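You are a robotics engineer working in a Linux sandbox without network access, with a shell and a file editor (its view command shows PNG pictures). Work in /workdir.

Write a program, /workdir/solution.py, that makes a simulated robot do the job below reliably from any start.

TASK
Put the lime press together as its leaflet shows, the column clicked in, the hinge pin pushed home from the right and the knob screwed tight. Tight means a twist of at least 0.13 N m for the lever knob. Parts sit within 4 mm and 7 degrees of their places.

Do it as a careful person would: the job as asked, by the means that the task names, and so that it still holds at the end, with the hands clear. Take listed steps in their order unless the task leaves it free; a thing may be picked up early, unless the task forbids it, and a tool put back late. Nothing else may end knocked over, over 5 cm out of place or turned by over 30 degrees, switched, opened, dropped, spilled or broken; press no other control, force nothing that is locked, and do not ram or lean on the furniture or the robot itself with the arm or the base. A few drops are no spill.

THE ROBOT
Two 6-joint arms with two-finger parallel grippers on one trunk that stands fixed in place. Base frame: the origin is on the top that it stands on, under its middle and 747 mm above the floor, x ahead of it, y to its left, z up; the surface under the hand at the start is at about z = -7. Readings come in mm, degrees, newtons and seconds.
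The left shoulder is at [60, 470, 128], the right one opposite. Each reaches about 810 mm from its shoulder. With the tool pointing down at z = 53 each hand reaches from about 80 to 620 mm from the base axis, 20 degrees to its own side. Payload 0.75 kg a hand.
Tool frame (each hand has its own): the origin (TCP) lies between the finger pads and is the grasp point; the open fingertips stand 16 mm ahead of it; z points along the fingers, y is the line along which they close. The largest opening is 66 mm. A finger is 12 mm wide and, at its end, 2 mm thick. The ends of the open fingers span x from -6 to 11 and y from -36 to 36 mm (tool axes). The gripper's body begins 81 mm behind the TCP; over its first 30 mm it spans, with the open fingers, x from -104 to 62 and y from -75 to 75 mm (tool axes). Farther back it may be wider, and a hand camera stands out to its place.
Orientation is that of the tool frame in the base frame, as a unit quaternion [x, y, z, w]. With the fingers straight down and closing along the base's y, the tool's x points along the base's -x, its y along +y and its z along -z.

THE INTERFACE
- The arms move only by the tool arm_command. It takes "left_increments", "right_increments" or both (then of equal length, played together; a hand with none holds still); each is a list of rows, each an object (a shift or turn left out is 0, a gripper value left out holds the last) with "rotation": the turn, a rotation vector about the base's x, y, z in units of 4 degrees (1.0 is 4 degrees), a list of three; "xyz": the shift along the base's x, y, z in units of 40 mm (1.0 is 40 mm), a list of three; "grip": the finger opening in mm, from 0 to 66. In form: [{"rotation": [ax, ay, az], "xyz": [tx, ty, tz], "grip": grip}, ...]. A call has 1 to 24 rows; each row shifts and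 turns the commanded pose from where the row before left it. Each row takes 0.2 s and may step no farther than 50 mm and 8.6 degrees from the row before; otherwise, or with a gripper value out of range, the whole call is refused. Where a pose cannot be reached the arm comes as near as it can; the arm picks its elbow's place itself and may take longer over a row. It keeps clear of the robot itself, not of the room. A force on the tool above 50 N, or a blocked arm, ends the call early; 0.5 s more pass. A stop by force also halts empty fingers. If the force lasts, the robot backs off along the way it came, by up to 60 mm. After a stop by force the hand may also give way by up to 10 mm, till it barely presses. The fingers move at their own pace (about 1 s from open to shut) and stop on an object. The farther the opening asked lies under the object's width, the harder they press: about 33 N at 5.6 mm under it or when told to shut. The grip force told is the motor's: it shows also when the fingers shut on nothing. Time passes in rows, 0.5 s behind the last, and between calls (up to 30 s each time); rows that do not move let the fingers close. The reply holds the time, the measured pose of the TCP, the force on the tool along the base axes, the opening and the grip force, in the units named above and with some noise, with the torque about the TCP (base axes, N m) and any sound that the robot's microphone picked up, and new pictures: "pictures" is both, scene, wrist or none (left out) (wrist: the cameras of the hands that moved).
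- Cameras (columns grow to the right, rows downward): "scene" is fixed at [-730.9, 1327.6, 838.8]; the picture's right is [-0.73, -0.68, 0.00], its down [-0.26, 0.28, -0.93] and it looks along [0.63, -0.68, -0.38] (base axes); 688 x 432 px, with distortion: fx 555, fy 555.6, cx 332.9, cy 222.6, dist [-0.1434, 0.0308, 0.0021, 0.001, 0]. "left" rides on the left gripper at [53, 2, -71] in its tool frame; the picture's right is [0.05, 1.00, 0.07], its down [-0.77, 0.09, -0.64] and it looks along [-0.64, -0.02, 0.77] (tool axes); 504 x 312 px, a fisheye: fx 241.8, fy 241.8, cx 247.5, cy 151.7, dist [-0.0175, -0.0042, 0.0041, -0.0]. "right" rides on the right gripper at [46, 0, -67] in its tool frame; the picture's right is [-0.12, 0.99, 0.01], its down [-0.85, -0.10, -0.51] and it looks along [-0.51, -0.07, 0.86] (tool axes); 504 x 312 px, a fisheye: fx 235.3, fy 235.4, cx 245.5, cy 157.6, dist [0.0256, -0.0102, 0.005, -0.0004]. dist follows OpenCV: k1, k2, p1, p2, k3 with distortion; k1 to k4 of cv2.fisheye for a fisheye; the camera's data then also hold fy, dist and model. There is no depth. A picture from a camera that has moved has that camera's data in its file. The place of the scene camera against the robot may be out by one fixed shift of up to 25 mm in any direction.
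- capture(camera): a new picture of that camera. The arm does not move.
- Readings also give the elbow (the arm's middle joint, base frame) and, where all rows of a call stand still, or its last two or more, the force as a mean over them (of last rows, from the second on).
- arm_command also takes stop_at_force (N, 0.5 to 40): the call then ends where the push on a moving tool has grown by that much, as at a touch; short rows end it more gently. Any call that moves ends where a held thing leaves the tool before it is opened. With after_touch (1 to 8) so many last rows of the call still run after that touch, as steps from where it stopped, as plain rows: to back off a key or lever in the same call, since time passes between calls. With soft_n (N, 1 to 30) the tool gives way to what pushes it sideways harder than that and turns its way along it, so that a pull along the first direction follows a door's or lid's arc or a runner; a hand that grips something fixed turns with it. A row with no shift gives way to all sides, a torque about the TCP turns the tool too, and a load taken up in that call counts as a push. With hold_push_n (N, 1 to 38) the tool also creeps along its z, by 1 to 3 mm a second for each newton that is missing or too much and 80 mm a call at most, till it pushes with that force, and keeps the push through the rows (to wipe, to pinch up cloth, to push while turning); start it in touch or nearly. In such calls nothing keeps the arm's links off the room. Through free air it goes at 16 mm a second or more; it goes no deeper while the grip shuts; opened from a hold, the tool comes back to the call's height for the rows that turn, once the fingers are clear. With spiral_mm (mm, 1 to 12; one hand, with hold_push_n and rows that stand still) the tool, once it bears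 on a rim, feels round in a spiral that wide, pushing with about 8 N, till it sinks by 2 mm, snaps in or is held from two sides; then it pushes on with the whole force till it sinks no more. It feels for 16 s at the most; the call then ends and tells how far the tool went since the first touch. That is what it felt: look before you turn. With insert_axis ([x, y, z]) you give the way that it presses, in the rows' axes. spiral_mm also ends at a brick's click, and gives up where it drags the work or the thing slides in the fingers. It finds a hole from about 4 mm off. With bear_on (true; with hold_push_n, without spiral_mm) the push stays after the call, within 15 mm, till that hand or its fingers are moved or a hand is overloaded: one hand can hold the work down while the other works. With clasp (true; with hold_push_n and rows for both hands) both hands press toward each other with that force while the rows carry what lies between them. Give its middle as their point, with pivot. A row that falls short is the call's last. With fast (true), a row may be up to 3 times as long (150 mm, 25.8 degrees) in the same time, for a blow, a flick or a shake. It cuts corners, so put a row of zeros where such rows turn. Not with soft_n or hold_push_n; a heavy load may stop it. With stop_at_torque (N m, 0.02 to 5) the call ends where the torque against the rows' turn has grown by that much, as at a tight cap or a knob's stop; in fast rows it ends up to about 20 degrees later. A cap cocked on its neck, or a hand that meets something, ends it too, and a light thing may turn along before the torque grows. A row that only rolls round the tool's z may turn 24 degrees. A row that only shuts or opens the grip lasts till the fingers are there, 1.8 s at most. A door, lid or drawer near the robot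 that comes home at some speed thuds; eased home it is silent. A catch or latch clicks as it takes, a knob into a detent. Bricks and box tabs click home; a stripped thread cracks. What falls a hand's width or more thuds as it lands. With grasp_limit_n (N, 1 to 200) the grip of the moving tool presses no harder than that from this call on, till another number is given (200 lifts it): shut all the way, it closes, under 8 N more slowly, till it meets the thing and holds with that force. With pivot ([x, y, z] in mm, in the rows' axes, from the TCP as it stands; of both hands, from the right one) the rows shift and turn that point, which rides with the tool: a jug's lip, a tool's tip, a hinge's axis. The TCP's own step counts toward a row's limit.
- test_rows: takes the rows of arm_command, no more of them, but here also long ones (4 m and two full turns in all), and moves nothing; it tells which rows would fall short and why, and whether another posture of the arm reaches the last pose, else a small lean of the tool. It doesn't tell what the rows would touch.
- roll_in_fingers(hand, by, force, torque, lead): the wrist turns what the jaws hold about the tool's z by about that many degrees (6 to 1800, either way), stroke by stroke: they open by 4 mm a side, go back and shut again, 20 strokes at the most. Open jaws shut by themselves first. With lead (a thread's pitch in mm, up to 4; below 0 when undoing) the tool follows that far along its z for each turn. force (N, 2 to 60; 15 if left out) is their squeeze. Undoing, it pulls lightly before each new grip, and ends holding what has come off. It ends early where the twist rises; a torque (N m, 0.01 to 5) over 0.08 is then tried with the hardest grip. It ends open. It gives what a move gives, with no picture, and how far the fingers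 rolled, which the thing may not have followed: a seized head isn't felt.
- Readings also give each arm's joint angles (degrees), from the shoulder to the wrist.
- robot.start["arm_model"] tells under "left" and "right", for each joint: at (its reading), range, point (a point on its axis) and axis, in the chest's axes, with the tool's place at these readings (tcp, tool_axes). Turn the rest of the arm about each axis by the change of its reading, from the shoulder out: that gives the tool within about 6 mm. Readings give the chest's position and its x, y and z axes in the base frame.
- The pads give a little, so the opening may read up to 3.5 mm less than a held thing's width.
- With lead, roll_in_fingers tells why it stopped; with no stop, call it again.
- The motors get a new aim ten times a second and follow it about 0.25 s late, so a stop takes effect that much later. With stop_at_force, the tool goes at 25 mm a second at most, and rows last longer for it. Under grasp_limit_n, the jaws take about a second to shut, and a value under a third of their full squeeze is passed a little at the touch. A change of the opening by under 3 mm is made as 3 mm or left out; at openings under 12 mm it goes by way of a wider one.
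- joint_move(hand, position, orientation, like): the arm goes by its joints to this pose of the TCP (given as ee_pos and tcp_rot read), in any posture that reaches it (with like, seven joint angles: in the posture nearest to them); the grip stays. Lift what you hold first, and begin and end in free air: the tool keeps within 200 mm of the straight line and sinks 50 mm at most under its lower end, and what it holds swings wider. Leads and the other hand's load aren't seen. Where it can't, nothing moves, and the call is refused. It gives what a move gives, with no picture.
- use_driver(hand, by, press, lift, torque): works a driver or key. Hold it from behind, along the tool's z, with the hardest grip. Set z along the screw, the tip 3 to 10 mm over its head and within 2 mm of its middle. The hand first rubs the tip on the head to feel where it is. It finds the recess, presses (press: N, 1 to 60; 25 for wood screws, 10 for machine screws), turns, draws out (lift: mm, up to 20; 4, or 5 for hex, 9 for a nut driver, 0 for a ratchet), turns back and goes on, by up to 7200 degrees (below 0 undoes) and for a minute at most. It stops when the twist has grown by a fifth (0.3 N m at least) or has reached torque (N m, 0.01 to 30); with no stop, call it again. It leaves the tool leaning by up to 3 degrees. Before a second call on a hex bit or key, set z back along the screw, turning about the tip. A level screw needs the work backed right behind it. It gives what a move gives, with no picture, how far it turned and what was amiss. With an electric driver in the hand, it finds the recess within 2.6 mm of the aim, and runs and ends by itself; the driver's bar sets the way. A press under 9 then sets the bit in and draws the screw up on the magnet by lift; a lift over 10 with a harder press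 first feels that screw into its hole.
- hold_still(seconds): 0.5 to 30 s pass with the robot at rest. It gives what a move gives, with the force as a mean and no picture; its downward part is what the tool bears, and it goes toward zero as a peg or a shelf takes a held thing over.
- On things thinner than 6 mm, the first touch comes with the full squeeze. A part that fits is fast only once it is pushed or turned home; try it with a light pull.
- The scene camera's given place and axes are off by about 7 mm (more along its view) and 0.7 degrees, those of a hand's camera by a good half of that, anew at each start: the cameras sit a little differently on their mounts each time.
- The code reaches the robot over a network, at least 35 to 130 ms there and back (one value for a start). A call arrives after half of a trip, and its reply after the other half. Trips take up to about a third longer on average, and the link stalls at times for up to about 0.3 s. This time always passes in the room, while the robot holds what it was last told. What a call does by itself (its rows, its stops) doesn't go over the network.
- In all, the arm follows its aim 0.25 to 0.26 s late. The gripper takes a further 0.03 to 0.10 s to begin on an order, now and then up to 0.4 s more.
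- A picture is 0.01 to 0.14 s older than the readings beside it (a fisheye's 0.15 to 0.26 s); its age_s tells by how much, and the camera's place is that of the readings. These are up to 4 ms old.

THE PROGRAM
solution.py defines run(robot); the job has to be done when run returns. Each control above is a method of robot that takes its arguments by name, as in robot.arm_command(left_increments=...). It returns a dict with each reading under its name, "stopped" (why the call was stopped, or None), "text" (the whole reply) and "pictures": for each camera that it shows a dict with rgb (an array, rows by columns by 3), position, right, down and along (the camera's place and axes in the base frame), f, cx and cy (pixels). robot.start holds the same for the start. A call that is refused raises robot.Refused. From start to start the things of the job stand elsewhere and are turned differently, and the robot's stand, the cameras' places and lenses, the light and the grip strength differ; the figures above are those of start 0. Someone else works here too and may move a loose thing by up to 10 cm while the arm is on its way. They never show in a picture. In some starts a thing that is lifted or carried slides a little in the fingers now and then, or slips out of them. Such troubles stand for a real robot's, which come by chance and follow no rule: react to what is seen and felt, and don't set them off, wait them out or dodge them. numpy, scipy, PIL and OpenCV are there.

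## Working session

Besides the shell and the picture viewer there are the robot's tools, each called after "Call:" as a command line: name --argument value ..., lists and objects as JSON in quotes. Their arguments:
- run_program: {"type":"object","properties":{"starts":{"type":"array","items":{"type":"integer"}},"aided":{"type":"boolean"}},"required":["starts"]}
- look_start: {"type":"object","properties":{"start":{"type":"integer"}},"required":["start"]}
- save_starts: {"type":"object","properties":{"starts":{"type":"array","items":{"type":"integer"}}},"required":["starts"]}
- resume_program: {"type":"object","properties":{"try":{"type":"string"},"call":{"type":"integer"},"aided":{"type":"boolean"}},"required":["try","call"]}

Start 0 reads:
time: 0.0
left_ee_pos: [366.5, 664.2, 210.0]
left_tcp_rot: [-0.003, 1.0, -0.007, -0.012]
left_force: [-0.5, 0.8, -0.6]
left_torque: [-0.03, 0.03, 0.0]
left_opening: 66.0
left_gripper_force: 0.0
left_joint angles: [-32.2, 1.9, 0.0, 91.3, -0.1, 88.5, -32.0]
left_elbow: [118.0, 507.0, 425.8]
right_ee_pos: [288.9, -203.6, 303.1]
right_tcp_rot: [-0.002, 1.0, -0.006, -0.005]
right_force: [0.0, 0.0, 0.2]
right_torque: [-0.03, 0.02, 0.0]
right_opening: 66.0
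right_gripper_force: 0.1
right_joint angles: [49.3, 0.8, 0.0, 74.5, 0.0, 105.6, 49.0]
right_elbow: [101.9, -422.0, 426.9]
chest position: [0.0, -0.1, 128.1]
chest axes: [[1.0, 0.0003, 0.0], [-0.0003, 1.0, 0.0], [0.0, 0.0, 1.0]]
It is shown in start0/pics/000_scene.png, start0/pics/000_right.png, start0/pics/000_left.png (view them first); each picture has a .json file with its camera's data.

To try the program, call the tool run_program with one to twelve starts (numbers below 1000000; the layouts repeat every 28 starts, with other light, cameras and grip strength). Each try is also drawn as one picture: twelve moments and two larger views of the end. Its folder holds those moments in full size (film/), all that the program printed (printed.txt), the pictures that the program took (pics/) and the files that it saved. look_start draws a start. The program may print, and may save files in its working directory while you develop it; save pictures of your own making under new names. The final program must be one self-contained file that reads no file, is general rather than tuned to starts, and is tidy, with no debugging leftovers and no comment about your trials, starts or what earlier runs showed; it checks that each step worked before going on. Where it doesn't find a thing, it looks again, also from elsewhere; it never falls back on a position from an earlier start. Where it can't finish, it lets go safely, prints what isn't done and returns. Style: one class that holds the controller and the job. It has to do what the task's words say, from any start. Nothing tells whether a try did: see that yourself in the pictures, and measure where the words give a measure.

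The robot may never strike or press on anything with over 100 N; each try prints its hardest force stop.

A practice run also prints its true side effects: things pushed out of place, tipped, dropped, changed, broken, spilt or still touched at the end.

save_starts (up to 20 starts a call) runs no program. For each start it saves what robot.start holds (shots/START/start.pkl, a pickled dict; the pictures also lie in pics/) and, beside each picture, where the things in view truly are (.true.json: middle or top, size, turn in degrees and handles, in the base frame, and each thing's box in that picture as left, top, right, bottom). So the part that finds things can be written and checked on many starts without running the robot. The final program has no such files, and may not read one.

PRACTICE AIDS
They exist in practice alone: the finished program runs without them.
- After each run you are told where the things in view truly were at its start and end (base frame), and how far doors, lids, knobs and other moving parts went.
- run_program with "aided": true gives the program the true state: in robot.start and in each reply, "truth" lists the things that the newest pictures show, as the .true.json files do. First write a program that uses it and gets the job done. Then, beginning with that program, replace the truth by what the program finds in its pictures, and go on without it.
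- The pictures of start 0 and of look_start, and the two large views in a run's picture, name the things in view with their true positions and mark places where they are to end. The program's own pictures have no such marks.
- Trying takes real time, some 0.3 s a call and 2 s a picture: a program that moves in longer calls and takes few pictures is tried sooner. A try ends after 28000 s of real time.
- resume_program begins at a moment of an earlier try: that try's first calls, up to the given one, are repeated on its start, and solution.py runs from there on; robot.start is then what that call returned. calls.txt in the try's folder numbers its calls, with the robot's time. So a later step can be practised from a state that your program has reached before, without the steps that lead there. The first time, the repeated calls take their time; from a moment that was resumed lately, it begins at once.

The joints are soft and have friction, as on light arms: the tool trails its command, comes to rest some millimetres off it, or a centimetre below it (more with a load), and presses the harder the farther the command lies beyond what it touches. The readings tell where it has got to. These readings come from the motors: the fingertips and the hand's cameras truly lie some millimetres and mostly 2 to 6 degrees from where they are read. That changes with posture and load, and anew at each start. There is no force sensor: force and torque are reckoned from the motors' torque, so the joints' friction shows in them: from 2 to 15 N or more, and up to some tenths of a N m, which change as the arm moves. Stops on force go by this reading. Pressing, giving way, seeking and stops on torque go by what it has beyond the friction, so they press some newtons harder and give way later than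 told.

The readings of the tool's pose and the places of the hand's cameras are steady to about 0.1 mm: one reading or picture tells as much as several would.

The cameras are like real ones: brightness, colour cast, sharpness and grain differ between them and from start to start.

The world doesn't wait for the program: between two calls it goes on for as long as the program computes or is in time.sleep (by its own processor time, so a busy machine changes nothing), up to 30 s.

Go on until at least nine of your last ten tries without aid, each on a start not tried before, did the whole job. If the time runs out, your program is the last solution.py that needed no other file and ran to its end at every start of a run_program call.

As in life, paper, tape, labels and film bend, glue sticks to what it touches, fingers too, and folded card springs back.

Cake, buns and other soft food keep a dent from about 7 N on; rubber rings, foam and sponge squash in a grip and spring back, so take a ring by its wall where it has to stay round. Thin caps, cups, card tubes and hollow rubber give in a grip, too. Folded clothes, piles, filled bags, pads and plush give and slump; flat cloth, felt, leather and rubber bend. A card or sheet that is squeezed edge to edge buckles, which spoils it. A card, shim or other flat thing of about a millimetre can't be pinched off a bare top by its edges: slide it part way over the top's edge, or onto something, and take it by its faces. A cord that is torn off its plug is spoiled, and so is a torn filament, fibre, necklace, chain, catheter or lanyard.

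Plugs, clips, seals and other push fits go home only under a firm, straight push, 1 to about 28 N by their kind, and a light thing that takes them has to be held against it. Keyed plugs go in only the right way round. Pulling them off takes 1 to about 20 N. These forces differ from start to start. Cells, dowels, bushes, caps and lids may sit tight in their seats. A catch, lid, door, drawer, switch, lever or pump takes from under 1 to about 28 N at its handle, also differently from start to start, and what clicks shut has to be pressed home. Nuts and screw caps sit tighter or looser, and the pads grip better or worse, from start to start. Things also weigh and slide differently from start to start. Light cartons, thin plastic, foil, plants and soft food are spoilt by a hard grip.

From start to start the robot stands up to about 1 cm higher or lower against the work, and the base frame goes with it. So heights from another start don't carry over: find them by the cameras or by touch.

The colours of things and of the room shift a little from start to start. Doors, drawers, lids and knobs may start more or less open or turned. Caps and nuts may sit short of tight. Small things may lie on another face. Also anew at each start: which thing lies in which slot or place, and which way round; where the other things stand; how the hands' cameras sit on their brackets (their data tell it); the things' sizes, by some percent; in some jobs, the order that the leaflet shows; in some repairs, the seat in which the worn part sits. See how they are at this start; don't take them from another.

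```bash
cd /workdir; ls -laR . | head -50; cat start0/pics/*.json; nproc; free -g; python3 -c "import cv2, scipy, numpy; print(cv2.__version__, scipy.__version__, numpy.__version__)"; pip list 2>/dev/null
```

```text
.:
total 16
drwxr-xr-x  4 agent agent 4096 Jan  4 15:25 .
drwxr-xr-x 22 root  root  4096 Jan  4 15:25 ..
drwxr-xr-x  2 agent agent 4096 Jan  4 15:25 pics
drwxr-xr-x  3 agent agent 4096 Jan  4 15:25 start0

./pics:
total 8
drwxr-xr-x 2 agent agent 4096 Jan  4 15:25 .
drwxr-xr-x 4 agent agent 4096 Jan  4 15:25 ..

./start0:
total 12
drwxr-xr-x 3 agent agent 4096 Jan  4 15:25 .
drwxr-xr-x 4 agent agent 4096 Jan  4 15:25 ..
drwxr-xr-x 2 agent agent 4096 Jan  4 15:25 pics

./start0/pics:
total 912
drwxr-xr-x 2 agent agent   4096 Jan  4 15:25 .
drwxr-xr-x 3 agent agent   4096 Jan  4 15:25 ..
-rw-r--r-- 1 agent agent    271 Jan  1  1970 000_left.json
-rw-r--r-- 1 agent agent 247275 Jan  1  1970 000_left.png
-rw-r--r-- 1 agent agent    274 Jan  1  1970 000_right.json
-rw-r--r-- 1 agent agent 258765 Jan  1  1970 000_right.png
-rw-r--r-- 1 agent agent    274 Jan  1  1970 000_scene.json
-rw-r--r-- 1 agent agent 397676 Jan  1  1970 000_scene.png
{"position": [314.7, 665.8, 282.2], "right": [-0.061, 0.9947, -0.0817], "down": [0.7809, 0.0985, 0.6169], "along": [0.6217, -0.0261, -0.7828], "f": 241.8, "cx": 247.5, "cy": 151.7, "fy": 241.8, "dist": [-0.0175, -0.0042, 0.0041, -0.0], "model": "fisheye", "age_s": 0.227}{"position": [243.4, -204.0, 370.5], "right": [0.1193, 0.9925, -0.0248], "down": [0.8597, -0.0908, 0.5026], "along": [0.4966, -0.0813, -0.8642], "f": 235.3, "cx": 245.5, "cy": 157.6, "fy": 235.4, "dist": [0.0256, -0.0102, 0.005, -0.0004], "model": "fisheye", "age_s": 0.195}{"position": [-730.9, 1327.6, 838.8], "right": [-0.7334, -0.6798, 0.0], "down": [-0.2558,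 0.276, -0.9265], "along": [0.6298, -0.6795, -0.3764], "f": 555.0, "cx": 332.9, "cy": 222.6, "fy": 555.6, "dist": [-0.1434, 0.0308, 0.0021, 0.001, 0], "model": "radial", "age_s": 0.027}2
               total        used        free      shared  buff/cache   available
Mem:               3           0           3           0           0           3
Swap:              0           0           0
4.12.0 1.16.1 2.3.5
```

View /workdir/start0/pics/000_scene.png

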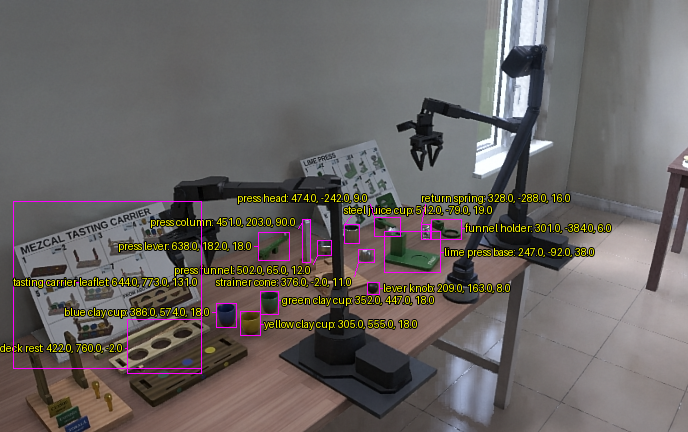

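View /workdir/start0/pics/000_right.png

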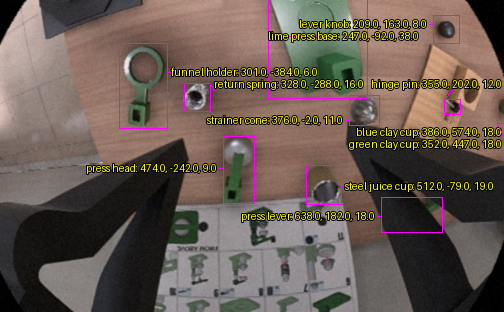

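View /workdir/start0/pics/000_left.png

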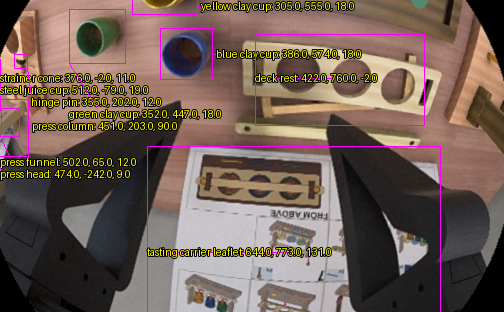

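Call:
save_starts --starts '[0,1,2,3,4,5,6,7,8,9,10,11,12,13]'

```text
shots/0: start.pkl, pics/000_scene.true.json, pics/000_right.true.json, pics/000_left.true.json
shots/1: start.pkl, pics/000_scene.true.json, pics/000_right.true.json, pics/000_left.true.json
shots/2: start.pkl, pics/000_scene.true.json, pics/000_right.true.json, pics/000_left.true.json
shots/3: start.pkl, pics/000_scene.true.json, pics/000_right.true.json, pics/000_left.true.json
shots/4: start.pkl, pics/000_scene.true.json, pics/000_right.true.json, pics/000_left.true.json
shots/5: start.pkl, pics/000_scene.true.json, pics/000_right.true.json, pics/000_left.true.json
shots/6: start.pkl, pics/000_scene.true.json, pics/000_right.true.json, pics/000_left.true.json
shots/7: start.pkl, pics/000_scene.true.json, pics/000_right.true.json, pics/000_left.true.json
shots/8: start.pkl, pics/000_scene.true.json, pics/000_right.true.json, pics/000_left.true.json
shots/9: start.pkl, pics/000_scene.true.json, pics/000_right.true.json, pics/000_left.true.json
shots/10: start.pkl, pics/000_scene.true.json, pics/000_right.true.json, pics/000_left.true.json
shots/11: start.pkl, pics/000_scene.true.json, pics/000_right.true.json, pics/000_left.true.json
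shots/12: start.pkl, pics/000_scene.true.json, pics/000_right.true.json, pics/000_left.true.json
shots/13: start.pkl, pics/000_scene.true.json, pics/000_right.true.json, pics/000_left.true.json
```

Call:
look_start --start 1

```text
time: 0.0
left_ee_pos: [346.1, 64.7, 222.6]
left_tcp_rot: [0.004, 1.0, 0.008, -0.005]
left_force: [-0.1, 1.3, -0.6]
left_torque: [-0.02, -0.01, 0.0]
left_opening: 66.1
left_gripper_force: 0.1
left_joint angles: [54.8, 31.7, 0.0, 44.7, 0.0, 104.7, 54.4]
left_elbow: [180.1, 300.0, 352.0]
right_ee_pos: [312.1, -164.1, 224.1]
right_tcp_rot: [-0.001, 1.0, -0.006, -0.005]
right_force: [-0.4, -0.3, -1.1]
right_torque: [0.0, -0.02, 0.0]
right_opening: 66.1
right_gripper_force: 0.1
right_joint angles: [50.5, 7.8, 0.0, 80.9, 0.0, 92.2, 50.3]
right_elbow: [123.1, -393.1, 417.1]
chest position: [-0.0, 0.0, 127.9]
chest axes: [[1.0, -0.0004, 0.0], [0.0004, 1.0, 0.0], [0.0, 0.0, 1.0]]
pictures: runs/002_start1/pics/000_scene.png, runs/002_start1/pics/000_right.png, runs/002_start1/pics/000_left.png
```

```bash
cd /workdir; ls -R shots/0 runs; cat shots/0/pics/000_scene.true.json; echo; cat shots/0/pics/000_right.true.json; python3 -c "
import pickle
d=pickle.load(open('shots/0/start.pkl','rb'))
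for k,v in d.items():
    if k=='pictures':
        for c,p in v.items(): print(c,{a:(b if a!='rgb' else b.shape) for a,b in p.items()})
    else: print(k,repr(v))
"
```

```text
runs:
002_start1

runs/002_start1:
pics

runs/002_start1/pics:
000_left.json
000_left.png
000_right.json
000_right.png
000_scene.json
000_scene.png

shots/0:
pics
start.pkl

shots/0/pics:
000_left.json
000_left.png
000_left.true.json
000_right.json
000_right.png
000_right.true.json
000_scene.json
000_scene.png
000_scene.true.json
{"time_s": 0.0, "things": [{"name": "lime press base", "centre": [247.0, -92.0, 38.0], "size": [115.0, 167.0, 90.0], "yaw": -75.0, "tilt": 0, "foot_top_z": [-7.0, 83.0], "box": [384, 231, 440, 272]}, {"name": "steel juice cup", "centre": [512.0, -79.0, 19.0], "size": [54.0, 54.0, 52.0], "yaw": 71.0, "tilt": 0, "foot_top_z": [-7.0, 45.0], "box": [344, 224, 359, 243]}, {"name": "funnel holder", "centre": [301.0, -384.0, 6.0], "size": [71.0, 133.0, 27.0], "yaw": -107.0, "tilt": 0, "foot_top_z": [-7.0, 20.0], "box": [431, 219, 461, 239]}, {"name": "press funnel", "centre": [502.0, 65.0, 12.0], "size": [62.0, 62.0, 40.0], "yaw": -128.0, "tilt": 0, "foot_top_z": [-7.0, 32.0], "box": [317, 240, 331, 255]}, {"name": "strainer cone", "centre": [376.0, -2.0, 11.0], "size": [55.0, 55.0, 37.0], "yaw": -55.0, "tilt": 0, "foot_top_z": [-7.0, 30.0], "box": [358, 249, 374, 262]}, {"name": "return spring", "centre": [328.0, -288.0, 16.0], "size": [33.0, 33.0, 46.0], "yaw": 102.0, "tilt": 0, "foot_top_z": [-7.0, 39.0], "box": [421, 224, 430, 239]}, {"name": "press head", "centre": [474.0, -242.0, 9.0], "size": [59.0, 127.0, 33.0], "yaw": -104.0, "tilt": 0, "foot_top_z": [-7.0, 26.0], "box": [374, 217, 400, 236]}, {"name": "press lever", "centre": [638.0, 182.0, 18.0], "size": [24.0, 179.0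, 51.0], "yaw": 17.0, "tilt": 0, "foot_top_z": [-7.0, 44.0], "box": [258, 232, 289, 260]}, {"name": "hinge pin", "centre": [355.0, 202.0, 12.0], "size": [48.0, 19.0, 19.0], "yaw": 65.0, "tilt": 0, "foot_top_z": [3.0, 22.0]}, {"name": "press column", "centre": [451.0, 203.0, 90.0], "size": [15.0, 21.0, 174.0], "yaw": 75.0, "tilt": 0, "foot_top_z": [3.0, 177.0], "box": [302, 219, 310, 262]}, {"name": "lever knob", "centre": [209.0, 163.0, 8.0], "size": [33.0, 33.0, 31.0], "yaw": -103.0, "tilt": 0, "foot_top_z": [-7.0, 23.0], "box": [367, 282, 379, 294]}, {"name": "blue clay cup", "centre": [386.0, 574.0, 18.0], "size": [51.0, 51.0, 51.0], "yaw": -68.0, "tilt": 0, "foot_top_z": [-7.0, 44.0], "box": [216, 303, 236, 327]}, {"name": "yellow clay cup", "centre": [305.0, 555.0, 18.0], "size": [51.0, 51.0, 51.0], "yaw": -98.0, "tilt": 0, "foot_top_z": [-7.0, 44.0], "box": [240, 311, 260, 335]}, {"name": "deck rest", "centre": [422.0, 760.0, -2.0], "size": [209.0, 83.0, 12.0], "yaw": 101.0, "tilt": 180, "foot_top_z": [-7.0, 4.0], "box": [127, 319, 201, 373]}, {"name": "green clay cup", "centre": [352.0, 447.0, 18.0], "size": [51.0, 51.0, 51.0], "yaw": -132.0, "tilt": 0, "foot_top_z": [-7.0, 44.0], "box": [260, 291, 278, 314]}, {"name": "tasting carrier leaflet", "centre": [644.0, 773.0, 131.0], "size": [439.0, 201.0, 277.0], "yaw": -89.0, "tilt": 0, "foot_top_z": [-7.0, 270.0], "box": [13, 201, 201, 368]}]}
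{"time_s": 0.0, "things": [{"name": "lime press base", "centre": [247.0, -92.0, 38.0], "size": [115.0, 167.0, 90.0], "yaw": -75.0, "tilt": 0, "foot_top_z": [-7.0, 83.0], "box": [268, -29, 367, 98]}, {"name": "steel juice cup", "centre": [512.0, -79.0, 19.0], "size": [54.0, 54.0, 52.0], "yaw": 71.0, "tilt": 0, "foot_top_z": [-7.0, 45.0], "box": [306, 165, 341, 204]}, {"name": "funnel holder", "centre": [301.0, -384.0, 6.0], "size": [71.0, 133.0, 27.0], "yaw": -107.0, "tilt": 0, "foot_top_z": [-7.0, 20.0], "box": [119, 43, 167, 128]}, {"name": "press funnel", "centre": [502.0, 65.0, 12.0], "size": [62.0, 62.0, 40.0], "yaw": -128.0, "tilt": 0, "foot_top_z": [-7.0, 32.0]}, {"name": "strainer cone", "centre": [376.0, -2.0, 11.0], "size": [55.0, 55.0, 37.0], "yaw": -55.0, "tilt": 0, "foot_top_z": [-7.0, 30.0], "box": [349, 95, 379, 125]}, {"name": "return spring", "centre": [328.0, -288.0, 16.0], "size": [33.0, 33.0, 46.0], "yaw": 102.0, "tilt": 0, "foot_top_z": [-7.0, 39.0], "box": [184, 83, 210, 111]}, {"name": "press head", "centre": [474.0, -242.0, 9.0], "size": [59.0, 127.0, 33.0], "yaw": -104.0, "tilt": 0, "foot_top_z": [-7.0, 26.0], "box": [223, 136, 254, 203]}, {"name": "press lever", "centre": [638.0, 182.0, 18.0], "size": [24.0, 179.0, 51.0], "yaw": 17.0, "tilt": 0, "foot_top_z": [-7.0, 44.0], "box": [381, 197, 442, 232]}, {"name": "hinge pin", "centre": [355.0, 202.0, 12.0], "size": [48.0, 19.0, 19.0], "yaw": 65.0, "tilt": 0, "foot_top_z": [3.0, 22.0], "box": [444, 99, 460, 114]}, {"name": "press column", "centre": [451.0, 203.0, 90.0], "size": [15.0, 21.0, 174.0], "yaw": 75.0, "tilt": 0, "foot_top_z": [3.0, 177.0]}, {"name": "lever knob", "centre": [209.0, 163.0, 8.0], "size": [33.0, 33.0, 31.0], "yaw": -103.0, "tilt": 0, "foot_top_z": [-7.0, 23.0], "box": [433, 15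, 459, 43]}, {"name": "blue clay cup", "centre": [386.0, 574.0, 18.0], "size": [51.0, 51.0, 51.0], "yaw": -68.0, "tilt": 0, "foot_top_z": [-7.0, 44.0], "box": [515, 118, 518, 127]}, {"name": "yellow clay cup", "centre": [305.0, 555.0, 18.0], "size": [51.0, 51.0, 51.0], "yaw": -98.0, "tilt": 0, "foot_top_z": [-7.0, 44.0]}, {"name": "deck rest", "centre": [422.0, 760.0, -2.0], "size": [209.0, 83.0, 12.0], "yaw": 101.0, "tilt": 180, "foot_top_z": [-7.0, 4.0]}, {"name": "green clay cup", "centre": [352.0, 447.0, 18.0], "size": [51.0, 51.0, 51.0], "yaw": -132.0, "tilt": 0, "foot_top_z": [-7.0, 44.0], "box": [497, 95, 518, 123]}, {"name": "tasting carrier leaflet", "centre": [644.0, 773.0, 131.0], "size": [439.0, 201.0, 277.0], "yaw": -89.0, "tilt": 0, "foot_top_z": [-7.0, 270.0]}]}stopped None
text 'time: 0.0\nleft_ee_pos: [366.5, 664.2, 210.0]\nleft_tcp_rot: [-0.003, 1.0, -0.007, -0.012]\nleft_force: [-0.5, 0.8, -0.6]\nleft_torque: [-0.03, 0.03, 0.0]\nleft_opening: 66.0\nleft_gripper_force: 0.0\nleft_joint angles: [-32.2, 1.9, 0.0, 91.3, -0.1, 88.5, -32.0]\nleft_elbow: [118.0, 507.0, 425.8]\nright_ee_pos: [288.9, -203.6, 303.1]\nright_tcp_rot: [-0.002, 1.0, -0.006, -0.005]\nright_force: [0.0, 0.0, 0.2]\nright_torque: [-0.03, 0.02, 0.0]\nright_opening: 66.0\nright_gripper_force: 0.1\nright_joint angles: [49.3, 0.8, 0.0, 74.5, 0.0, 105.6, 49.0]\nright_elbow: [101.9, -422.0, 426.9]\nchest position: [0.0, -0.1, 128.1]\nchest axes: [[1.0, 0.0003, 0.0], [-0.0003, 1.0, 0.0], [0.0, 0.0, 1.0]]'
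time 0.0
left_ee_pos [366.5, 664.2, 210.0]
left_tcp_rot [-0.003, 1.0, -0.007, -0.012]
left_force [-0.5, 0.8, -0.6]
left_torque [-0.03, 0.03, 0.0]
left_opening 66.0
left_gripper_force 0.0
left_joint angles [-32.2, 1.9, 0.0, 91.3, -0.1, 88.5, -32.0]
left_elbow [118.0, 507.0, 425.8]
right_ee_pos [288.9, -203.6, 303.1]
right_tcp_rot [-0.002, 1.0, -0.006, -0.005]
right_force [0.0, 0.0, 0.2]
right_torque [-0.03, 0.02, 0.0]
right_opening 66.0
right_gripper_force 0.1
right_joint angles [49.3, 0.8, 0.0, 74.5, 0.0, 105.6, 49.0]
right_elbow [101.9, -422.0, 426.9]
chest position [0.0, -0.1, 128.1]
chest axes [[1.0, 0.0003, 0.0], [-0.0003, 1.0, 0.0], [0.0, 0.0, 1.0]]
scene {'position': array([-730.9, 1327.6,  838.8]), 'right': array([-0.7334, -0.6798,  0.    ]), 'down': array([-0.2558,  0.276 , -0.9265]), 'along': array([ 0.6298, -0.6795, -0.3764]), 'f': 555.0, 'cx': 332.9, 'cy': 222.6, 'fy': 555.6, 'dist': array([-0.1434,  0.0308,  0.0021,  0.001 ,  0.    ]), 'model': 'radial', 'age_s': 0.027, 'rgb': (432, 688, 3)}
right {'position': array([ 243.4, -204. ,  370.5]), 'right': array([ 0.1193,  0.9925, -0.0248]), 'down': array([ 0.8597, -0.0908,  0.5026]), 'along': array([ 0.4966, -0.0813, -0.8642]), 'f': 235.3, 'cx': 245.5, 'cy': 157.6, 'fy': 235.4, 'dist': array([ 0.0256, -0.0102,  0.005 , -0.0004]), 'model': 'fisheye', 'age_s': 0.195, 'rgb': (312, 504, 3)}
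left {'position': array([314.7, 665.8, 282.2]), 'right': array([-0.061 ,  0.9947, -0.0817]), 'down': array([0.7809, 0.0985, 0.6169]), 'along': array([ 0.6217, -0.0261, -0.7828]), 'f': 241.8, 'cx': 247.5, 'cy': 151.7, 'fy': 241.8, 'dist': array([-0.0175, -0.0042,  0.0041, -0.    ]), 'model': 'fisheye', 'age_s': 0.227, 'rgb': (312, 504, 3)}
arm_model {'left': {'at': [-32.25, 1.85, 0.0, 91.29, -0.11, 88.53, -32.0], 'range': [[-175.0, 175.0], [-104.0, 70.0], [0.0, 0.0], [2.0, 178.0], [-175.0, 175.0], [-105.0, 126.0], [-175.0, 175.0]], 'point': [[60.0, 470.0, -48.0], [60.0, 470.0, 0.0], [60.0, 470.0, 0.0], [118.5, 506.9, 298.0], [287.4, 613.5, 287.0], [371.9, 666.8, 281.5], [369.2, 665.3, 176.8]], 'axis': [[0.0, 0.0, -1.0], [-0.5336, 0.8458, 0.0], [0.0, 0.0, 0.0], [-0.5336, 0.8458, 0.0], [-0.8445, -0.5328, 0.0549], [-0.5335, 0.8458, 0.0019], [0.0258, 0.014, 0.9996]], 'slides': [False, False, False, False, False, False, False], 'tcp': [366.8, 664.0, 81.8], 'tool_axes': [[-0.9997, -0.0048, 0.0251], [-0.0052, 0.9999, -0.0139], [-0.025, -0.014, -0.9996]]}, 'right': {'at': [49.31, 0.83, 0.0, 74.52, 0.01, 105.57, 49.05], 'range': [[-175.0, 175.0], [-104.0, 70.0], [0.0, 0.0], [2.0, 178.0], [-175.0, 175.0], [-105.0, 126.0], [-175.0, 175.0]], 'point': [[60.0, -470.0, -48.0], [60.0, -470.0, 0.0], [60.0, -470.0, 0.0], [101.7, -421.5, 299.1], [227.8, -274.8, 349.7], [290.9, -201.5, 375.0], [289.8, -202.7, 270.3]], 'axis': [[0.0, 0.0, 1.0], [-0.7582, 0.652, 0.0], [0.0, 0.0, 0.0], [-0.7582, 0.652, 0.0], [0.6308, 0.7336, 0.2529], [-0.7583, 0.652, 0.0002], [-0.0106, -0.0121, -0.9999]], 'slides': [False, False, False, False, False, False, False], 'tcp': [288.9, -203.9, 175.3], 'tool_axes': [[-0.9999, -0.0037, 0.0099], [-0.0039, 0.9999, -0.012], [-0.0098, -0.0121, -0.9999]]}}
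```

View /workdir/runs/002_start1/pics/000_scene.png

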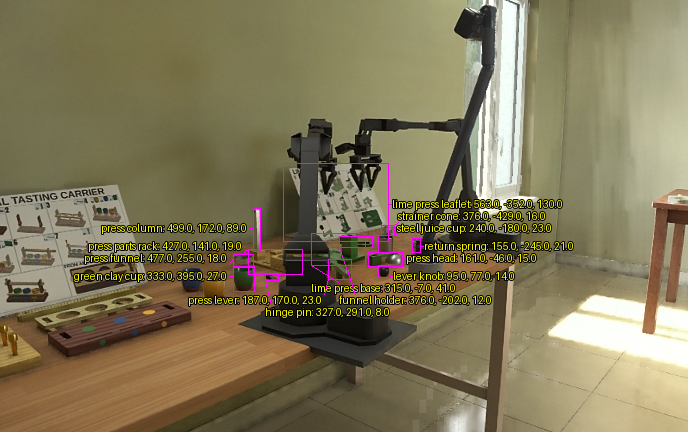

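View /workdir/runs/002_start1/pics/000_right.png

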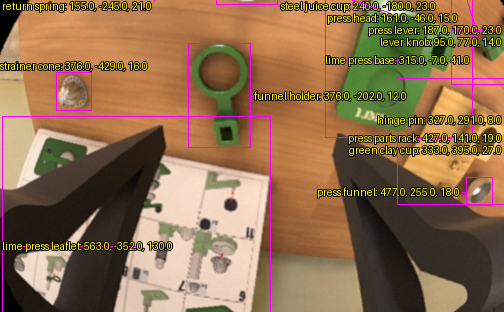

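View /workdir/runs/002_start1/pics/000_left.png

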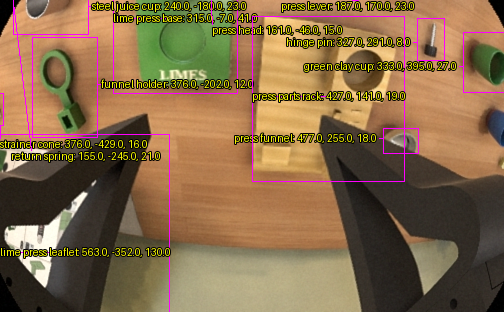

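Call:
save_starts --starts '[14,15,16,17,18,19,20,21,22,23,24,25,26,27,28,29,56,57]'

```text
shots/14: start.pkl, pics/000_scene.true.json, pics/000_right.true.json, pics/000_left.true.json
shots/15: start.pkl, pics/000_scene.true.json, pics/000_right.true.json, pics/000_left.true.json
shots/16: start.pkl, pics/000_scene.true.json, pics/000_right.true.json, pics/000_left.true.json
shots/17: start.pkl, pics/000_scene.true.json, pics/000_right.true.json, pics/000_left.true.json
shots/18: start.pkl, pics/000_scene.true.json, pics/000_right.true.json, pics/000_left.true.json
shots/19: start.pkl, pics/000_scene.true.json, pics/000_right.true.json, pics/000_left.true.json
shots/20: start.pkl, pics/000_scene.true.json, pics/000_right.true.json, pics/000_left.true.json
shots/21: start.pkl, pics/000_scene.true.json, pics/000_right.true.json, pics/000_left.true.json
shots/22: start.pkl, pics/000_scene.true.json, pics/000_right.true.json, pics/000_left.true.json
shots/23: start.pkl, pics/000_scene.true.json, pics/000_right.true.json, pics/000_left.true.json
shots/24: start.pkl, pics/000_scene.true.json, pics/000_right.true.json, pics/000_left.true.json
shots/25: start.pkl, pics/000_scene.true.json, pics/000_right.true.json, pics/000_left.true.json
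shots/26: start.pkl, pics/000_scene.true.json, pics/000_right.true.json, pics/000_left.true.json
shots/27: start.pkl, pics/000_scene.true.json, pics/000_right.true.json, pics/000_left.true.json
shots/28: start.pkl, pics/000_scene.true.json, pics/000_right.true.json, pics/000_left.true.json
shots/29: start.pkl, pics/000_scene.true.json, pics/000_right.true.json, pics/000_left.true.json
shots/56: start.pkl, pics/000_scene.true.json, pics/000_right.true.json, pics/000_left.true.json
shots/57: start.pkl, pics/000_scene.true.json, pics/000_right.true.json, pics/000_left.true.json
```

```bash
cd /workdir; mkdir -p dev; cat > dev/lay.py <<'E'
import json,glob,pickle,sys,collections
T={}
for s in sorted(int(p.split('/')[1]) for p in glob.glob('shots/*')):
    d={}
    for f in glob.glob(f'shots/{s}/pics/*.true.json'):
        for t in json.load(open(f))['things']: d[t['name']]=t
    T[s]=d
names=sorted({n for d in T.values() for n in d})
print(names)
for n in names:
    if any(k in n for k in ['clay','deck','tasting','carrier']): continue
    print('==',n)
    for s,d in T.items():
        if n in d:
            t=d[n]; print(s,[int(x) for x in t['centre']],[int(x) for x in t['size']],int(t['yaw']),t['tilt'],[int(x) for x in t['foot_top_z']],{k:v for k,v in t.items() if k not in('name','centre','size','yaw','tilt','foot_top_z','box')} or '')
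E
python3 dev/lay.py > /tmp/lay.txt; wc /tmp/lay.txt; head -c 26000 /tmp/lay.txt | tr -d ',[]'
```

```text
  412  4465 19432 /tmp/lay.txt
'blue clay cup' 'deck rest' 'funnel holder' 'green clay cup' 'hinge pin' 'lever knob' 'lime press base' 'lime press leaflet' 'press column' 'press funnel' 'press head' 'press lever' 'press parts rack' 'return spring' 'steel juice cup' 'strainer cone' 'tasting carrier leaflet' 'yellow clay cup'
== funnel holder
0 301 -384 6 71 133 27 -107 0 -7 20 
1 376 -202 12 66 122 25 -80 0 -1 24 
2 314 -238 5 69 130 27 133 0 -8 18 
3 346 -231 7 68 128 26 -72 0 -6 20 
4 354 -247 5 70 131 27 -134 0 -9 18 
5 503 -73 7 64 120 24 -27 0 -5 20 
6 272 -248 5 68 127 26 -93 0 -8 18 
7 420 -200 8 69 129 26 -83 0 -5 21 
8 379 -235 4 65 122 25 -99 0 -8 17 
9 402 -329 13 71 132 27 168 0 0 27 
10 577 -100 6 63 118 24 -150 0 -6 18 
11 457 -256 11 68 127 26 59 0 -2 24 
12 443 -226 11 64 120 25 67 0 -1 23 
13 478 -279 8 66 123 25 -91 0 -5 20 
14 406 -246 8 71 132 27 -152 0 -6 22 
15 268 -178 8 64 119 24 -104 0 -4 20 
16 556 -41 5 65 121 25 168 0 -7 17 
17 404 -236 10 71 132 27 -100 0 -3 24 
18 435 -239 13 71 133 27 -121 0 0 27 
19 444 -261 11 73 137 28 -96 0 -3 25 
20 387 -261 13 67 125 26 -94 0 0 25 
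21 421 -170 10 65 121 25 -67 0 -2 23 
22 457 -214 7 69 130 27 -114 0 -6 20 
23 416 -189 12 67 124 25 42 0 -1 25 
24 161 -101 13 68 127 26 2 0 0 26 
25 381 -320 11 72 135 28 -77 0 -2 25 
26 626 -44 6 70 130 27 -37 0 -8 19 
27 436 -166 13 70 131 27 -77 0 -1 26 
28 301 -384 6 71 133 27 -107 0 -7 20 
29 376 -202 12 66 122 25 -80 0 -1 24 
56 301 -385 6 71 133 27 -107 0 -7 20 
57 376 -202 12 66 122 25 -80 0 -1 24 
== hinge pin
0 355 202 12 48 19 19 65 0 3 22 
1 327 291 8 44 17 17 -2 0 -1 17 
2 228 41 11 47 18 18 -22 0 2 20 
3 379 159 3 46 18 18 124 0 -6 12 
4 368 125 11 48 19 19 130 0 2 20 
5 259 136 4 43 17 17 -9 0 -5 12 
6 458 218 4 46 18 18 87 15 -10 18 
7 278 271 4 47 18 18 -10 0 -5 13 
8 390 264 0 44 17 17 104 0 -8 9 
9 374 181 20 48 19 19 -117 0 10 29 
10 380 72 11 43 17 17 -120 0 3 20 
11 439 142 17 46 18 18 28 0 8 26 
12 283 205 7 44 17 17 159 0 -1 16 
13 305 -9 4 45 17 17 -156 11 -7 14 
14 314 330 4 48 19 19 121 0 -6 13 
15 228 314 4 43 17 17 -63 0 -4 13 
16 282 187 1 44 17 17 152 0 -7 10 
17 433 295 6 48 19 19 -93 0 -3 16 
18 279 58 19 48 19 19 160 0 10 29 
19 325 172 17 49 19 19 -113 0 8 27 
20 356 123 19 45 18 18 85 0 10 28 
21 358 287 6 44 17 17 -126 0 -2 15 
22 406 302 3 47 18 18 -166 0 -6 12 
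23 356 342 8 45 18 18 -147 0 -1 17 
24 168 258 9 46 18 18 55 0 0 18 
25 330 76 18 49 19 19 126 0 8 27 
26 301 111 12 47 18 18 -90 0 3 21 
27 299 331 8 47 19 19 -100 0 -1 18 
28 355 202 12 48 19 19 65 0 3 22 
29 327 291 8 44 17 17 -2 0 -1 17 
56 355 202 12 48 19 19 65 0 3 22 
57 327 291 8 44 17 17 -2 0 -1 17 
== lever knob
0 209 163 8 33 33 31 -103 0 -7 23 
1 95 77 14 31 31 28 129 0 -1 28 
2 154 71 7 33 33 30 145 0 -8 22 
3 124 -67 9 32 32 30 91 0 -6 24 
4 147 2 7 33 33 31 -104 0 -9 22 
5 204 -45 9 30 30 28 -150 0 -5 23 
6 239 48 7 32 32 29 -89 0 -8 21 
7 165 -13 10 33 33 30 -137 0 -5 25 
8 117 118 6 31 31 28 -109 0 -8 20 
9 296 -53 15 33 33 31 -180 0 0 31 
10 215 -183 8 30 30 27 -178 0 -6 21 
11 220 -84 12 32 32 30 132 0 -2 27 
12 185 -111 13 30 30 28 -5 0 -1 26 
13 212 5 9 31 31 29 -126 0 -5 24 
14 215 55 10 33 33 31 -41 0 -6 25 
15 125 25 10 30 30 28 48 0 -4 24 
16 197 -83 7 30 30 28 -159 0 -7 21 
17 129 134 12 33 33 31 -159 0 -3 28 
18 219 -17 15 33 33 31 -29 0 0 30 
19 213 -42 13 34 34 32 -113 0 -3 29 
20 260 -132 14 31 31 29 -128 0 0 29 
21 306 26 12 30 30 28 -178 0 -2 26 
22 255 -20 9 33 33 30 -18 0 -6 24 
23 196 -95 14 31 31 29 -90 0 -1 28 
24 152 73 14 32 32 29 43 0 0 29 
25 147 -120 13 34 34 31 88 0 -2 29 
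26 224 -137 7 33 33 30 -61 0 -8 23 
27 132 48 14 33 33 30 45 0 -1 30 
28 209 163 8 33 33 31 -103 0 -7 23 
29 95 77 14 31 31 28 129 0 -1 28 
56 209 163 8 33 33 31 -103 0 -7 23 
57 95 77 14 31 31 28 129 0 -1 28 
== lime press base
0 247 -92 38 115 167 90 -75 0 -7 83 
1 315 -7 41 106 154 83 84 0 -1 82 
2 458 -62 36 112 163 88 -171 0 -8 80 
3 255 -73 37 111 161 86 -92 0 -6 80 
4 350 -57 36 114 166 89 -102 0 -9 80 
5 400 -262 36 104 151 81 176 0 -5 76 
6 344 -84 35 110 160 86 -85 0 -8 78 
7 349 -48 39 112 163 87 -98 0 -5 82 
8 332 -3 33 106 154 83 -90 0 -8 74 
9 303 -168 45 115 167 90 75 0 0 89 
10 354 -112 34 102 148 80 -81 0 -6 74 
11 389 -45 41 110 160 86 -79 0 -2 84 
12 385 -115 39 104 152 81 -93 0 -1 80 
13 394 -120 37 107 155 83 -87 0 -5 78 
14 368 -56 39 115 167 90 -4 0 -6 84 
15 317 -23 36 103 150 81 -171 0 -4 77 
16 401 -104 33 105 152 82 171 0 -7 74 
17 361 -55 42 115 167 90 -88 0 -3 86 
18 370 -89 45 115 167 90 -72 0 0 89 
19 409 -95 43 118 172 92 -100 0 -3 89 
20 415 -71 42 108 157 85 -95 0 0 84 
21 433 -16 39 105 152 82 179 0 -2 80 
22 394 -56 38 112 163 88 -77 0 -6 82 
23 392 -20 41 108 157 84 -89 0 -1 84 
24 348 -49 42 110 159 86 96 0 0 85 
25 311 -87 43 117 170 91 -96 0 -2 89 
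26 430 -197 36 113 164 88 -58 0 -8 80 
27 394 10 44 114 165 89 -158 0 -1 88 
28 247 -92 38 115 167 90 -75 0 -7 83 
29 315 -7 41 106 154 83 84 0 -1 82 
56 247 -92 38 115 167 90 -75 0 -7 83 
57 315 -7 41 106 154 83 84 0 -1 82 
== lime press leaflet
1 563 -352 130 413 189 261 -98 0 -1 260 
2 675 -312 127 427 196 270 -86 0 -8 262 
3 533 -368 135 445 204 281 -95 0 -6 275 
4 561 -386 127 428 196 270 -97 0 -9 262 
6 561 -326 125 423 194 267 -91 0 -8 259 
7 607 -357 118 391 179 247 -89 0 -5 242 
8 612 -295 135 454 208 287 -93 0 -8 278 
10 600 -414 134 444 204 281 -94 0 -6 275 
12 634 -386 132 421 193 266 -90 0 -1 265 
14 612 -333 136 447 205 282 -95 0 -6 277 
15 529 -272 137 448 206 283 -92 0 -4 279 
16 662 -372 122 409 187 258 -79 0 -7 251 
17 621 -297 130 423 194 267 -92 0 -3 264 
18 655 -331 141 449 206 284 -85 0 0 283 
20 628 -373 128 404 185 255 -91 0 0 255 
21 605 -311 124 400 183 253 -90 0 -2 250 
22 671 -304 120 399 183 252 -83 0 -6 246 
23 650 -271 139 441 202 279 -91 0 -1 278 
24 665 -265 143 454 208 286 -88 0 0 286 
27 669 -213 130 416 191 263 -85 0 -1 262 
28 664 -245 131 439 201 277 -89 0 -7 270 
29 563 -352 130 413 189 261 -98 0 -1 260 
56 664 -246 131 439 201 277 -89 0 -7 270 
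57 563 -352 130 413 189 261 -98 0 -1 260 
== press column
0 451 203 90 15 21 174 75 0 3 177 
1 499 172 89 13 19 160 84 0 9 169 
2 384 158 87 14 20 169 98 0 2 171 
3 304 162 87 14 20 167 89 0 4 171 
4 418 148 88 14 21 172 68 0 2 174 
5 476 135 83 13 19 156 98 0 5 161 
6 489 165 85 14 20 166 70 0 2 167 
7 392 196 89 14 20 169 99 0 5 174 
8 432 194 81 13 19 159 81 0 1 160 
9 455 186 97 15 21 173 123 0 10 183 
10 416 116 80 13 19 154 89 0 3 157 
11 487 185 91 14 20 166 90 0 8 174 
12 384 115 87 13 19 157 100 0 8 165 
13 432 123 85 14 19 161 -95 0 5 166 
14 443 213 91 15 21 173 -84 0 5 178 
15 230 198 83 13 19 156 73 0 5 161 
16 448 121 81 13 19 158 91 0 2 160 
17 419 204 94 15 21 173 96 0 7 180 
18 422 158 97 15 21 173 -80 0 10 183 
19 416 161 97 15 21 178 70 0 8 186 
20 417 120 91 14 20 163 85 0 10 173 
21 358 195 86 13 19 158 94 0 7 165 
22 414 221 89 14 20 169 101 0 4 173 
23 431 198 90 14 20 163 -89 0 9 172 
24 389 193 92 14 20 165 93 0 10 175 
25 464 137 96 15 21 176 88 0 8 184 
26 333 98 88 14 20 170 92 0 3 173 
27 414 262 95 14 21 171 87 0 9 181 
28 451 203 90 15 21 174 75 0 3 177 
29 499 172 89 13 19 160 84 0 9 169 
56 451 203 90 15 21 174 75 0 3 177 
57 499 172 89 13 19 160 84 0 9 169 
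== press funnel
0 502 65 12 62 62 40 -128 0 -7 32 
1 477 255 18 57 57 37 100 0 -1 36 
2 212 -43 11 60 60 39 -8 0 -8 31 
3 135 213 11 59 59 38 -63 48 -29 50 
4 195 188 11 61 61 39 -73 0 -9 31 
5 180 32 13 56 56 36 -166 0 -5 31 
6 548 165 11 59 59 38 99 0 -8 30 
7 467 222 14 60 60 39 89 0 -5 33 
8 226 282 10 57 57 36 53 0 -8 28 
9 406 40 30 62 62 40 144 0 10 50 
10 205 58 11 55 55 35 171 0 -6 29 
11 196 153 17 59 59 38 29 0 -2 36 
12 164 60 17 56 56 36 131 0 -1 35 
13 457 218 13 57 57 37 -22 0 -5 32 
14 195 139 14 62 62 40 122 0 -6 34 
15 464 58 14 55 55 36 147 0 -4 32 
16 387 229 11 56 56 36 154 0 -7 29 
17 170 2 17 61 61 40 84 0 -3 36 
18 532 18 19 62 62 40 -51 0 0 39 
19 381 237 17 63 63 41 155 0 -3 38 
20 322 202 19 58 58 37 -85 0 0 37 
21 213 -70 16 56 56 36 35 0 -2 34 
22 351 218 24 60 60 39 -85 0 4 43 
23 388 268 18 58 58 37 139 0 -1 36 
24 469 269 19 59 59 38 -94 0 0 38 
25 517 57 18 63 63 40 176 0 -2 38 
26 442 184 12 60 60 39 -65 0 -8 31 
27 526 78 19 61 61 39 -34 0 -1 38 
28 502 65 12 62 62 40 -128 0 -7 32 
29 477 255 18 57 57 37 100 0 -1 36 
56 502 65 12 62 62 40 -128 0 -7 32 
57 477 255 18 57 57 37 100 0 -1 36 
== press head
0 474 -242 9 59 127 33 -104 0 -7 26 
1 161 -46 15 54 117 31 -25 0 -1 30 
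2 357 -426 8 57 124 33 175 0 -8 25 
3 332 -409 10 56 122 32 -73 0 -6 26 
4 373 -368 8 58 125 33 107 0 -9 25 
5 431 -470 10 53 114 30 25 0 -5 25 
6 335 -363 8 56 121 32 -87 0 -8 24 
7 439 -304 11 57 123 33 -93 0 -5 27 
8 363 -388 7 54 116 31 -158 0 -8 22 
9 287 -453 17 58 126 33 18 0 0 33 
10 341 -390 9 52 112 30 127 0 -6 24 
11 375 -429 14 56 121 32 59 0 -2 30 
12 418 -369 14 53 115 30 72 0 -1 29 
13 403 -380 11 54 117 31 -78 0 -5 26 
14 357 -441 11 58 126 33 20 0 -6 28 
15 204 -392 11 53 114 30 36 0 -4 26 
16 429 -387 8 53 115 30 -162 0 -7 23 
17 357 -406 14 58 126 33 84 0 -3 30 
18 467 -398 16 59 127 33 -25 0 0 33 
19 415 -388 14 60 130 34 -173 0 -3 31 
20 466 -398 16 55 119 31 -177 0 0 31 
21 373 -294 13 53 115 30 92 0 -2 28 
22 330 -358 10 57 123 33 -171 0 -6 27 
23 410 -319 15 55 119 31 -91 0 -1 31 
24 468 -234 16 56 121 32 -55 0 0 32 
25 192 -361 15 59 128 34 -168 0 -2 32 
26 453 -400 9 57 124 33 36 0 -8 25 
27 280 -280 16 58 125 33 35 0 -1 32 
28 474 -242 9 59 127 33 -104 0 -7 26 
29 161 -46 15 54 117 31 -25 0 -1 30 
56 474 -242 9 59 127 33 -104 0 -7 26 
57 161 -46 15 54 117 31 -25 0 -1 30 
== press lever
0 638 182 18 24 179 51 17 0 -7 44 
1 187 170 23 22 165 47 -127 0 -1 46 
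2 533 118 17 24 175 50 81 0 -8 42 
3 499 -26 18 23 172 49 -127 0 -6 43 
4 533 129 17 24 177 51 -50 0 -9 42 
5 326 -43 18 22 161 46 100 0 -5 41 
6 393 145 26 23 171 49 68 0 2 51 
7 510 28 20 24 174 50 -20 0 -5 44 
8 535 51 15 22 164 47 101 0 -8 38 
9 115 58 25 24 178 51 166 0 0 51 
10 527 166 16 22 159 45 161 0 -6 39 
11 523 -79 22 23 171 49 1 0 -2 47 
12 389 78 31 22 162 46 -74 0 8 54 
13 555 -56 19 22 166 47 21 0 -5 42 
14 507 27 20 24 178 51 -19 0 -6 45 
15 125 168 28 22 161 46 86 0 5 51 
16 382 55 25 22 163 46 -100 0 2 49 
17 248 267 22 24 178 51 121 0 -3 48 
18 311 291 25 24 179 51 -65 0 0 51 
19 137 -124 23 25 184 52 12 0 -3 49 
20 539 57 24 23 168 48 -95 0 0 48 
21 555 118 21 22 163 46 179 0 -2 44 
22 569 5 19 24 174 50 28 8 -17 56 
23 325 120 33 23 168 48 125 0 9 57 
24 516 130 24 23 170 49 -96 0 0 48 
25 150 104 24 25 181 52 -168 0 -2 49 
26 331 -45 17 24 175 50 111 0 -8 42 
27 418 220 35 24 177 50 -104 0 9 60 
28 638 182 18 24 179 51 17 0 -7 44 
29 187 170 23 22 165 47 -127 0 -1 46 
56 638 181 18 24 179 51 17 0 -7 44 
57 187 170 23 22 165 47 -127 0 -1 46 
== press parts rack
1 427 141 19 145 202 39 -96 0 -1 38 
2 319 107 12 153 214 41 -82 0 -8 33 
6 409 151 12 150 210 40 -110 0 -8 32 
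7 323 151 15 152 213 41 -87 0 -5 35 
8 360 166 11 144 202 38 -99 0 -8 30 
10 351 80 12 139 195 37 -91 0 -6 31 
12 325 66 17 142 199 38 -80 0 -1 36 
14 377 161 15 156 219 42 -81 0 -6 36 
15 156 182 15 141 197 38 -107 0 -4 34 
16 381 84 12 143 200 38 -91 0 -7 31 
17 351 155 18 156 219 42 -84 0 -3 39 
18 352 111 20 157 220 42 -86 0 0 41 
20 345 87 20 148 207 39 -95 0 0 39 
21 295 152 17 143 200 38 -86 0 -2 36 
22 352 167 14 153 214 41 -79 0 -6 35 
23 360 163 19 147 206 39 -93 0 -1 38 
24 322 150 20 150 209 40 -87 0 0 39 
27 340 225 20 155 217 41 -93 0 -1 40 
28 369 181 13 157 220 42 -105 0 -7 34 
29 427 141 19 145 202 39 -96 0 -1 38 
56 369 181 13 157 220 42 -105 0 -7 34 
57 427 141 19 145 202 39 -96 0 -1 38 
== return spring
0 328 -288 16 33 33 46 102 0 -7 39 
1 155 -245 21 30 30 42 46 0 -1 42 
2 128 -104 14 32 32 45 -162 0 -8 37 
3 190 -211 16 32 32 44 -123 0 -6 38 
4 177 -216 14 33 33 46 150 0 -9 37 
5 333 -425 16 30 30 41 101 0 -5 37 
6 195 -443 14 31 31 44 80 0 -8 36 
7 327 -360 17 32 32 45 38 0 -5 40 
8 307 -475 13 30 30 42 -75 0 -8 34 
9 296 -304 23 33 33 46 -109 0 0 46 
10 216 -435 14 29 29 41 -126 0 -6 35 
11 306 -319 20 31 31 44 159 0 -2 42 
12 286 -378 19 30 30 42 56 0 -1 40 
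13 371 -267 16 30 30 43 -36 0 -5 38 
14 94 -243 17 33 33 46 138 0 -6 40 
15 196 29 17 30 30 41 110 0 -4 37 
16 322 -499 13 30 30 42 11 0 -7 34 
17 363 -343 20 33 33 46 -32 0 -3 43 
18 348 -369 23 33 33 46 -7 0 0 46 
19 291 -216 21 34 34 47 17 0 -3 44 
20 306 -377 21 31 31 43 -64 0 0 43 
21 204 -227 19 30 30 42 -13 0 -2 40 
22 163 -201 16 32 32 45 19 0 -6 39 
23 277 -183 21 31 31 43 -107 0 -1 42 
24 327 -172 22 31 31 44 45 0 0 43 
25 281 -446 21 33 33 47 70 0 -2 44 
26 276 -482 15 32 32 45 -148 0 -8 37 
27 533 -279 22 32 32 45 171 0 -1 45 
28 328 -288 16 33 33 46 102 0 -7 39 
29 155 -245 21 30 30 42 46 0 -1 42 
56 328 -288 16 33 33 46 102 0 -7 39 
57 155 -245 21 30 30 42 46 0 -1 42 
== steel juice cup
0 512 -79 19 54 54 52 71 0 -7 45 
1 240 -180 23 49 49 48 -42 0 -1 48 
2 477 -298 17 52 52 51 171 0 -8 43 
3 82 -281 19 51 51 50 86 0 -6 44 
4 107 -114 17 53 53 52 133 0 -9 43 
5 119 -194 19 48 48 47 87 0 -5 42 
6 193 -67 17 51 51 50 150 0 -8 42 
7 201 -142 20 52 52 51 109 0 -5 46 
8 159 -28 16 49 49 48 -73 0 -8 40 
9 145 -156 26 53 53 52 102 0 0 52 
10 193 -338 17 48 48 46 -165 0 -6 40 
11 293 -190 23 51 51 50 -162 0 -2 48 
12 289 -458 22 49 49 47 -16 0 -1 46 
13 252 -343 19 50 50 48 15 0 -5 44 
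14 257 -185 21 53 53 52 92 0 -6 47 
15 105 -143 19 48 48 47 33 0 -4 43 
16 419 -266 16 49 49 48 112 0 -7 40 
17 168 -134 23 53 53 52 -45 0 -3 49 
18 153 -100 26 54 54 52 -177 0 0 52 
19 149 -292 24 55 55 54 -12 0 -3 51 
20 149 55 24 50 50 49 -110 0 0 49 
21 413 -384 22 49 49 48 -111 0 -2 45 
22 295 -164 19 52 52 51 -8 0 -6 45 
23 533 54 24 50 50 49 -52 0 -1 48 
24 271 -420 25 51 51 50 28 0 0 49 
25 491 -57 24 54 54 53 -1 0 -2 51 
26 263 -315 18 52 52 51 -11 0 -8 44 
27 103 -45 25 53 53 52 -52 0 -1 51 
28 512 -79 19 54 54 52 71 0 -7 45 
29 240 -180 23 49 49 48 -42 0 -1 48 
56 512 -79 19 54 54 52 71 0 -7 45 
57 240 -180 23 49 49 48 -42 0 -1 48 
== strainer cone
0 376 -2 11 55 55 37 -55 0 -7 30 
1 376 -429 16 51 51 34 165 0 -1 34 
2 318 -71 10 54 54 36 -80 0 -8 28 
3 196 -366 12 53 53 36 127 0 -6 30 
4 152 -301 10 54 54 37 -80 0 -9 28 
5 149 -342 12 49 49 33 21 0 -5 29 
6 10 -181 10 52 52 35 -119 0 -8 27 
7 71 -87 13 53 53 36 50 0 -5 31 
8 82 -155 9 50 50 34 -53 0 -8 26 
9 166 -289 18 55 55 37 108 0 0 37 
10 472 -195 10 49 49 33 3 0 -6 27 
11 145 -266 15 52 52 36 -95 0 -2 33 
12 218 -172 15 50 50 34 22 0 -1 32 
13 143 -291 12 51 51 34 -64 0 -5 29 
14 185 -76 13 55 55 37 -65 0 -6 31 
15 322 -297 13 49 49 33 -107 0 -4 29 
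16 340 -372 9 50 50 34 52 0 -7 26 
17 146 -262 15 55 55 37 105 0 -3 34 
18 238 -269 18 55 55 37 128 0 0 37 
19 432 -499 16 56 56 38 -89 0 -3 35 
20 126 -105 17 52 52 35 54 0 0 35 
21 263 -157 15 50 50 34 -64 0 -2 32 
22 232 -396 12 53 53 36 -178 0 -6 30 
23 158 -31 17 51 51 35 25 0 -1 34 
24 278 -271 17 52 52 35 148 0 0 35 
25 223 -244 16 56 56 38 -92 0 -2 35 
26 200 -524 11 54 54 36 155 0 -8 29 
27 218 -24 17 54 54 37 49 0 -1 36 
28 376 -2 11 55 55 37 -55 0 -7 30 
29 376 -429 16 51 51 34 165 0 -1 34 
56 376 -2 11 55 55 37 -55 0 -7 30 
57 376 -429 16 51 51 34 165 0 -1 34 
```

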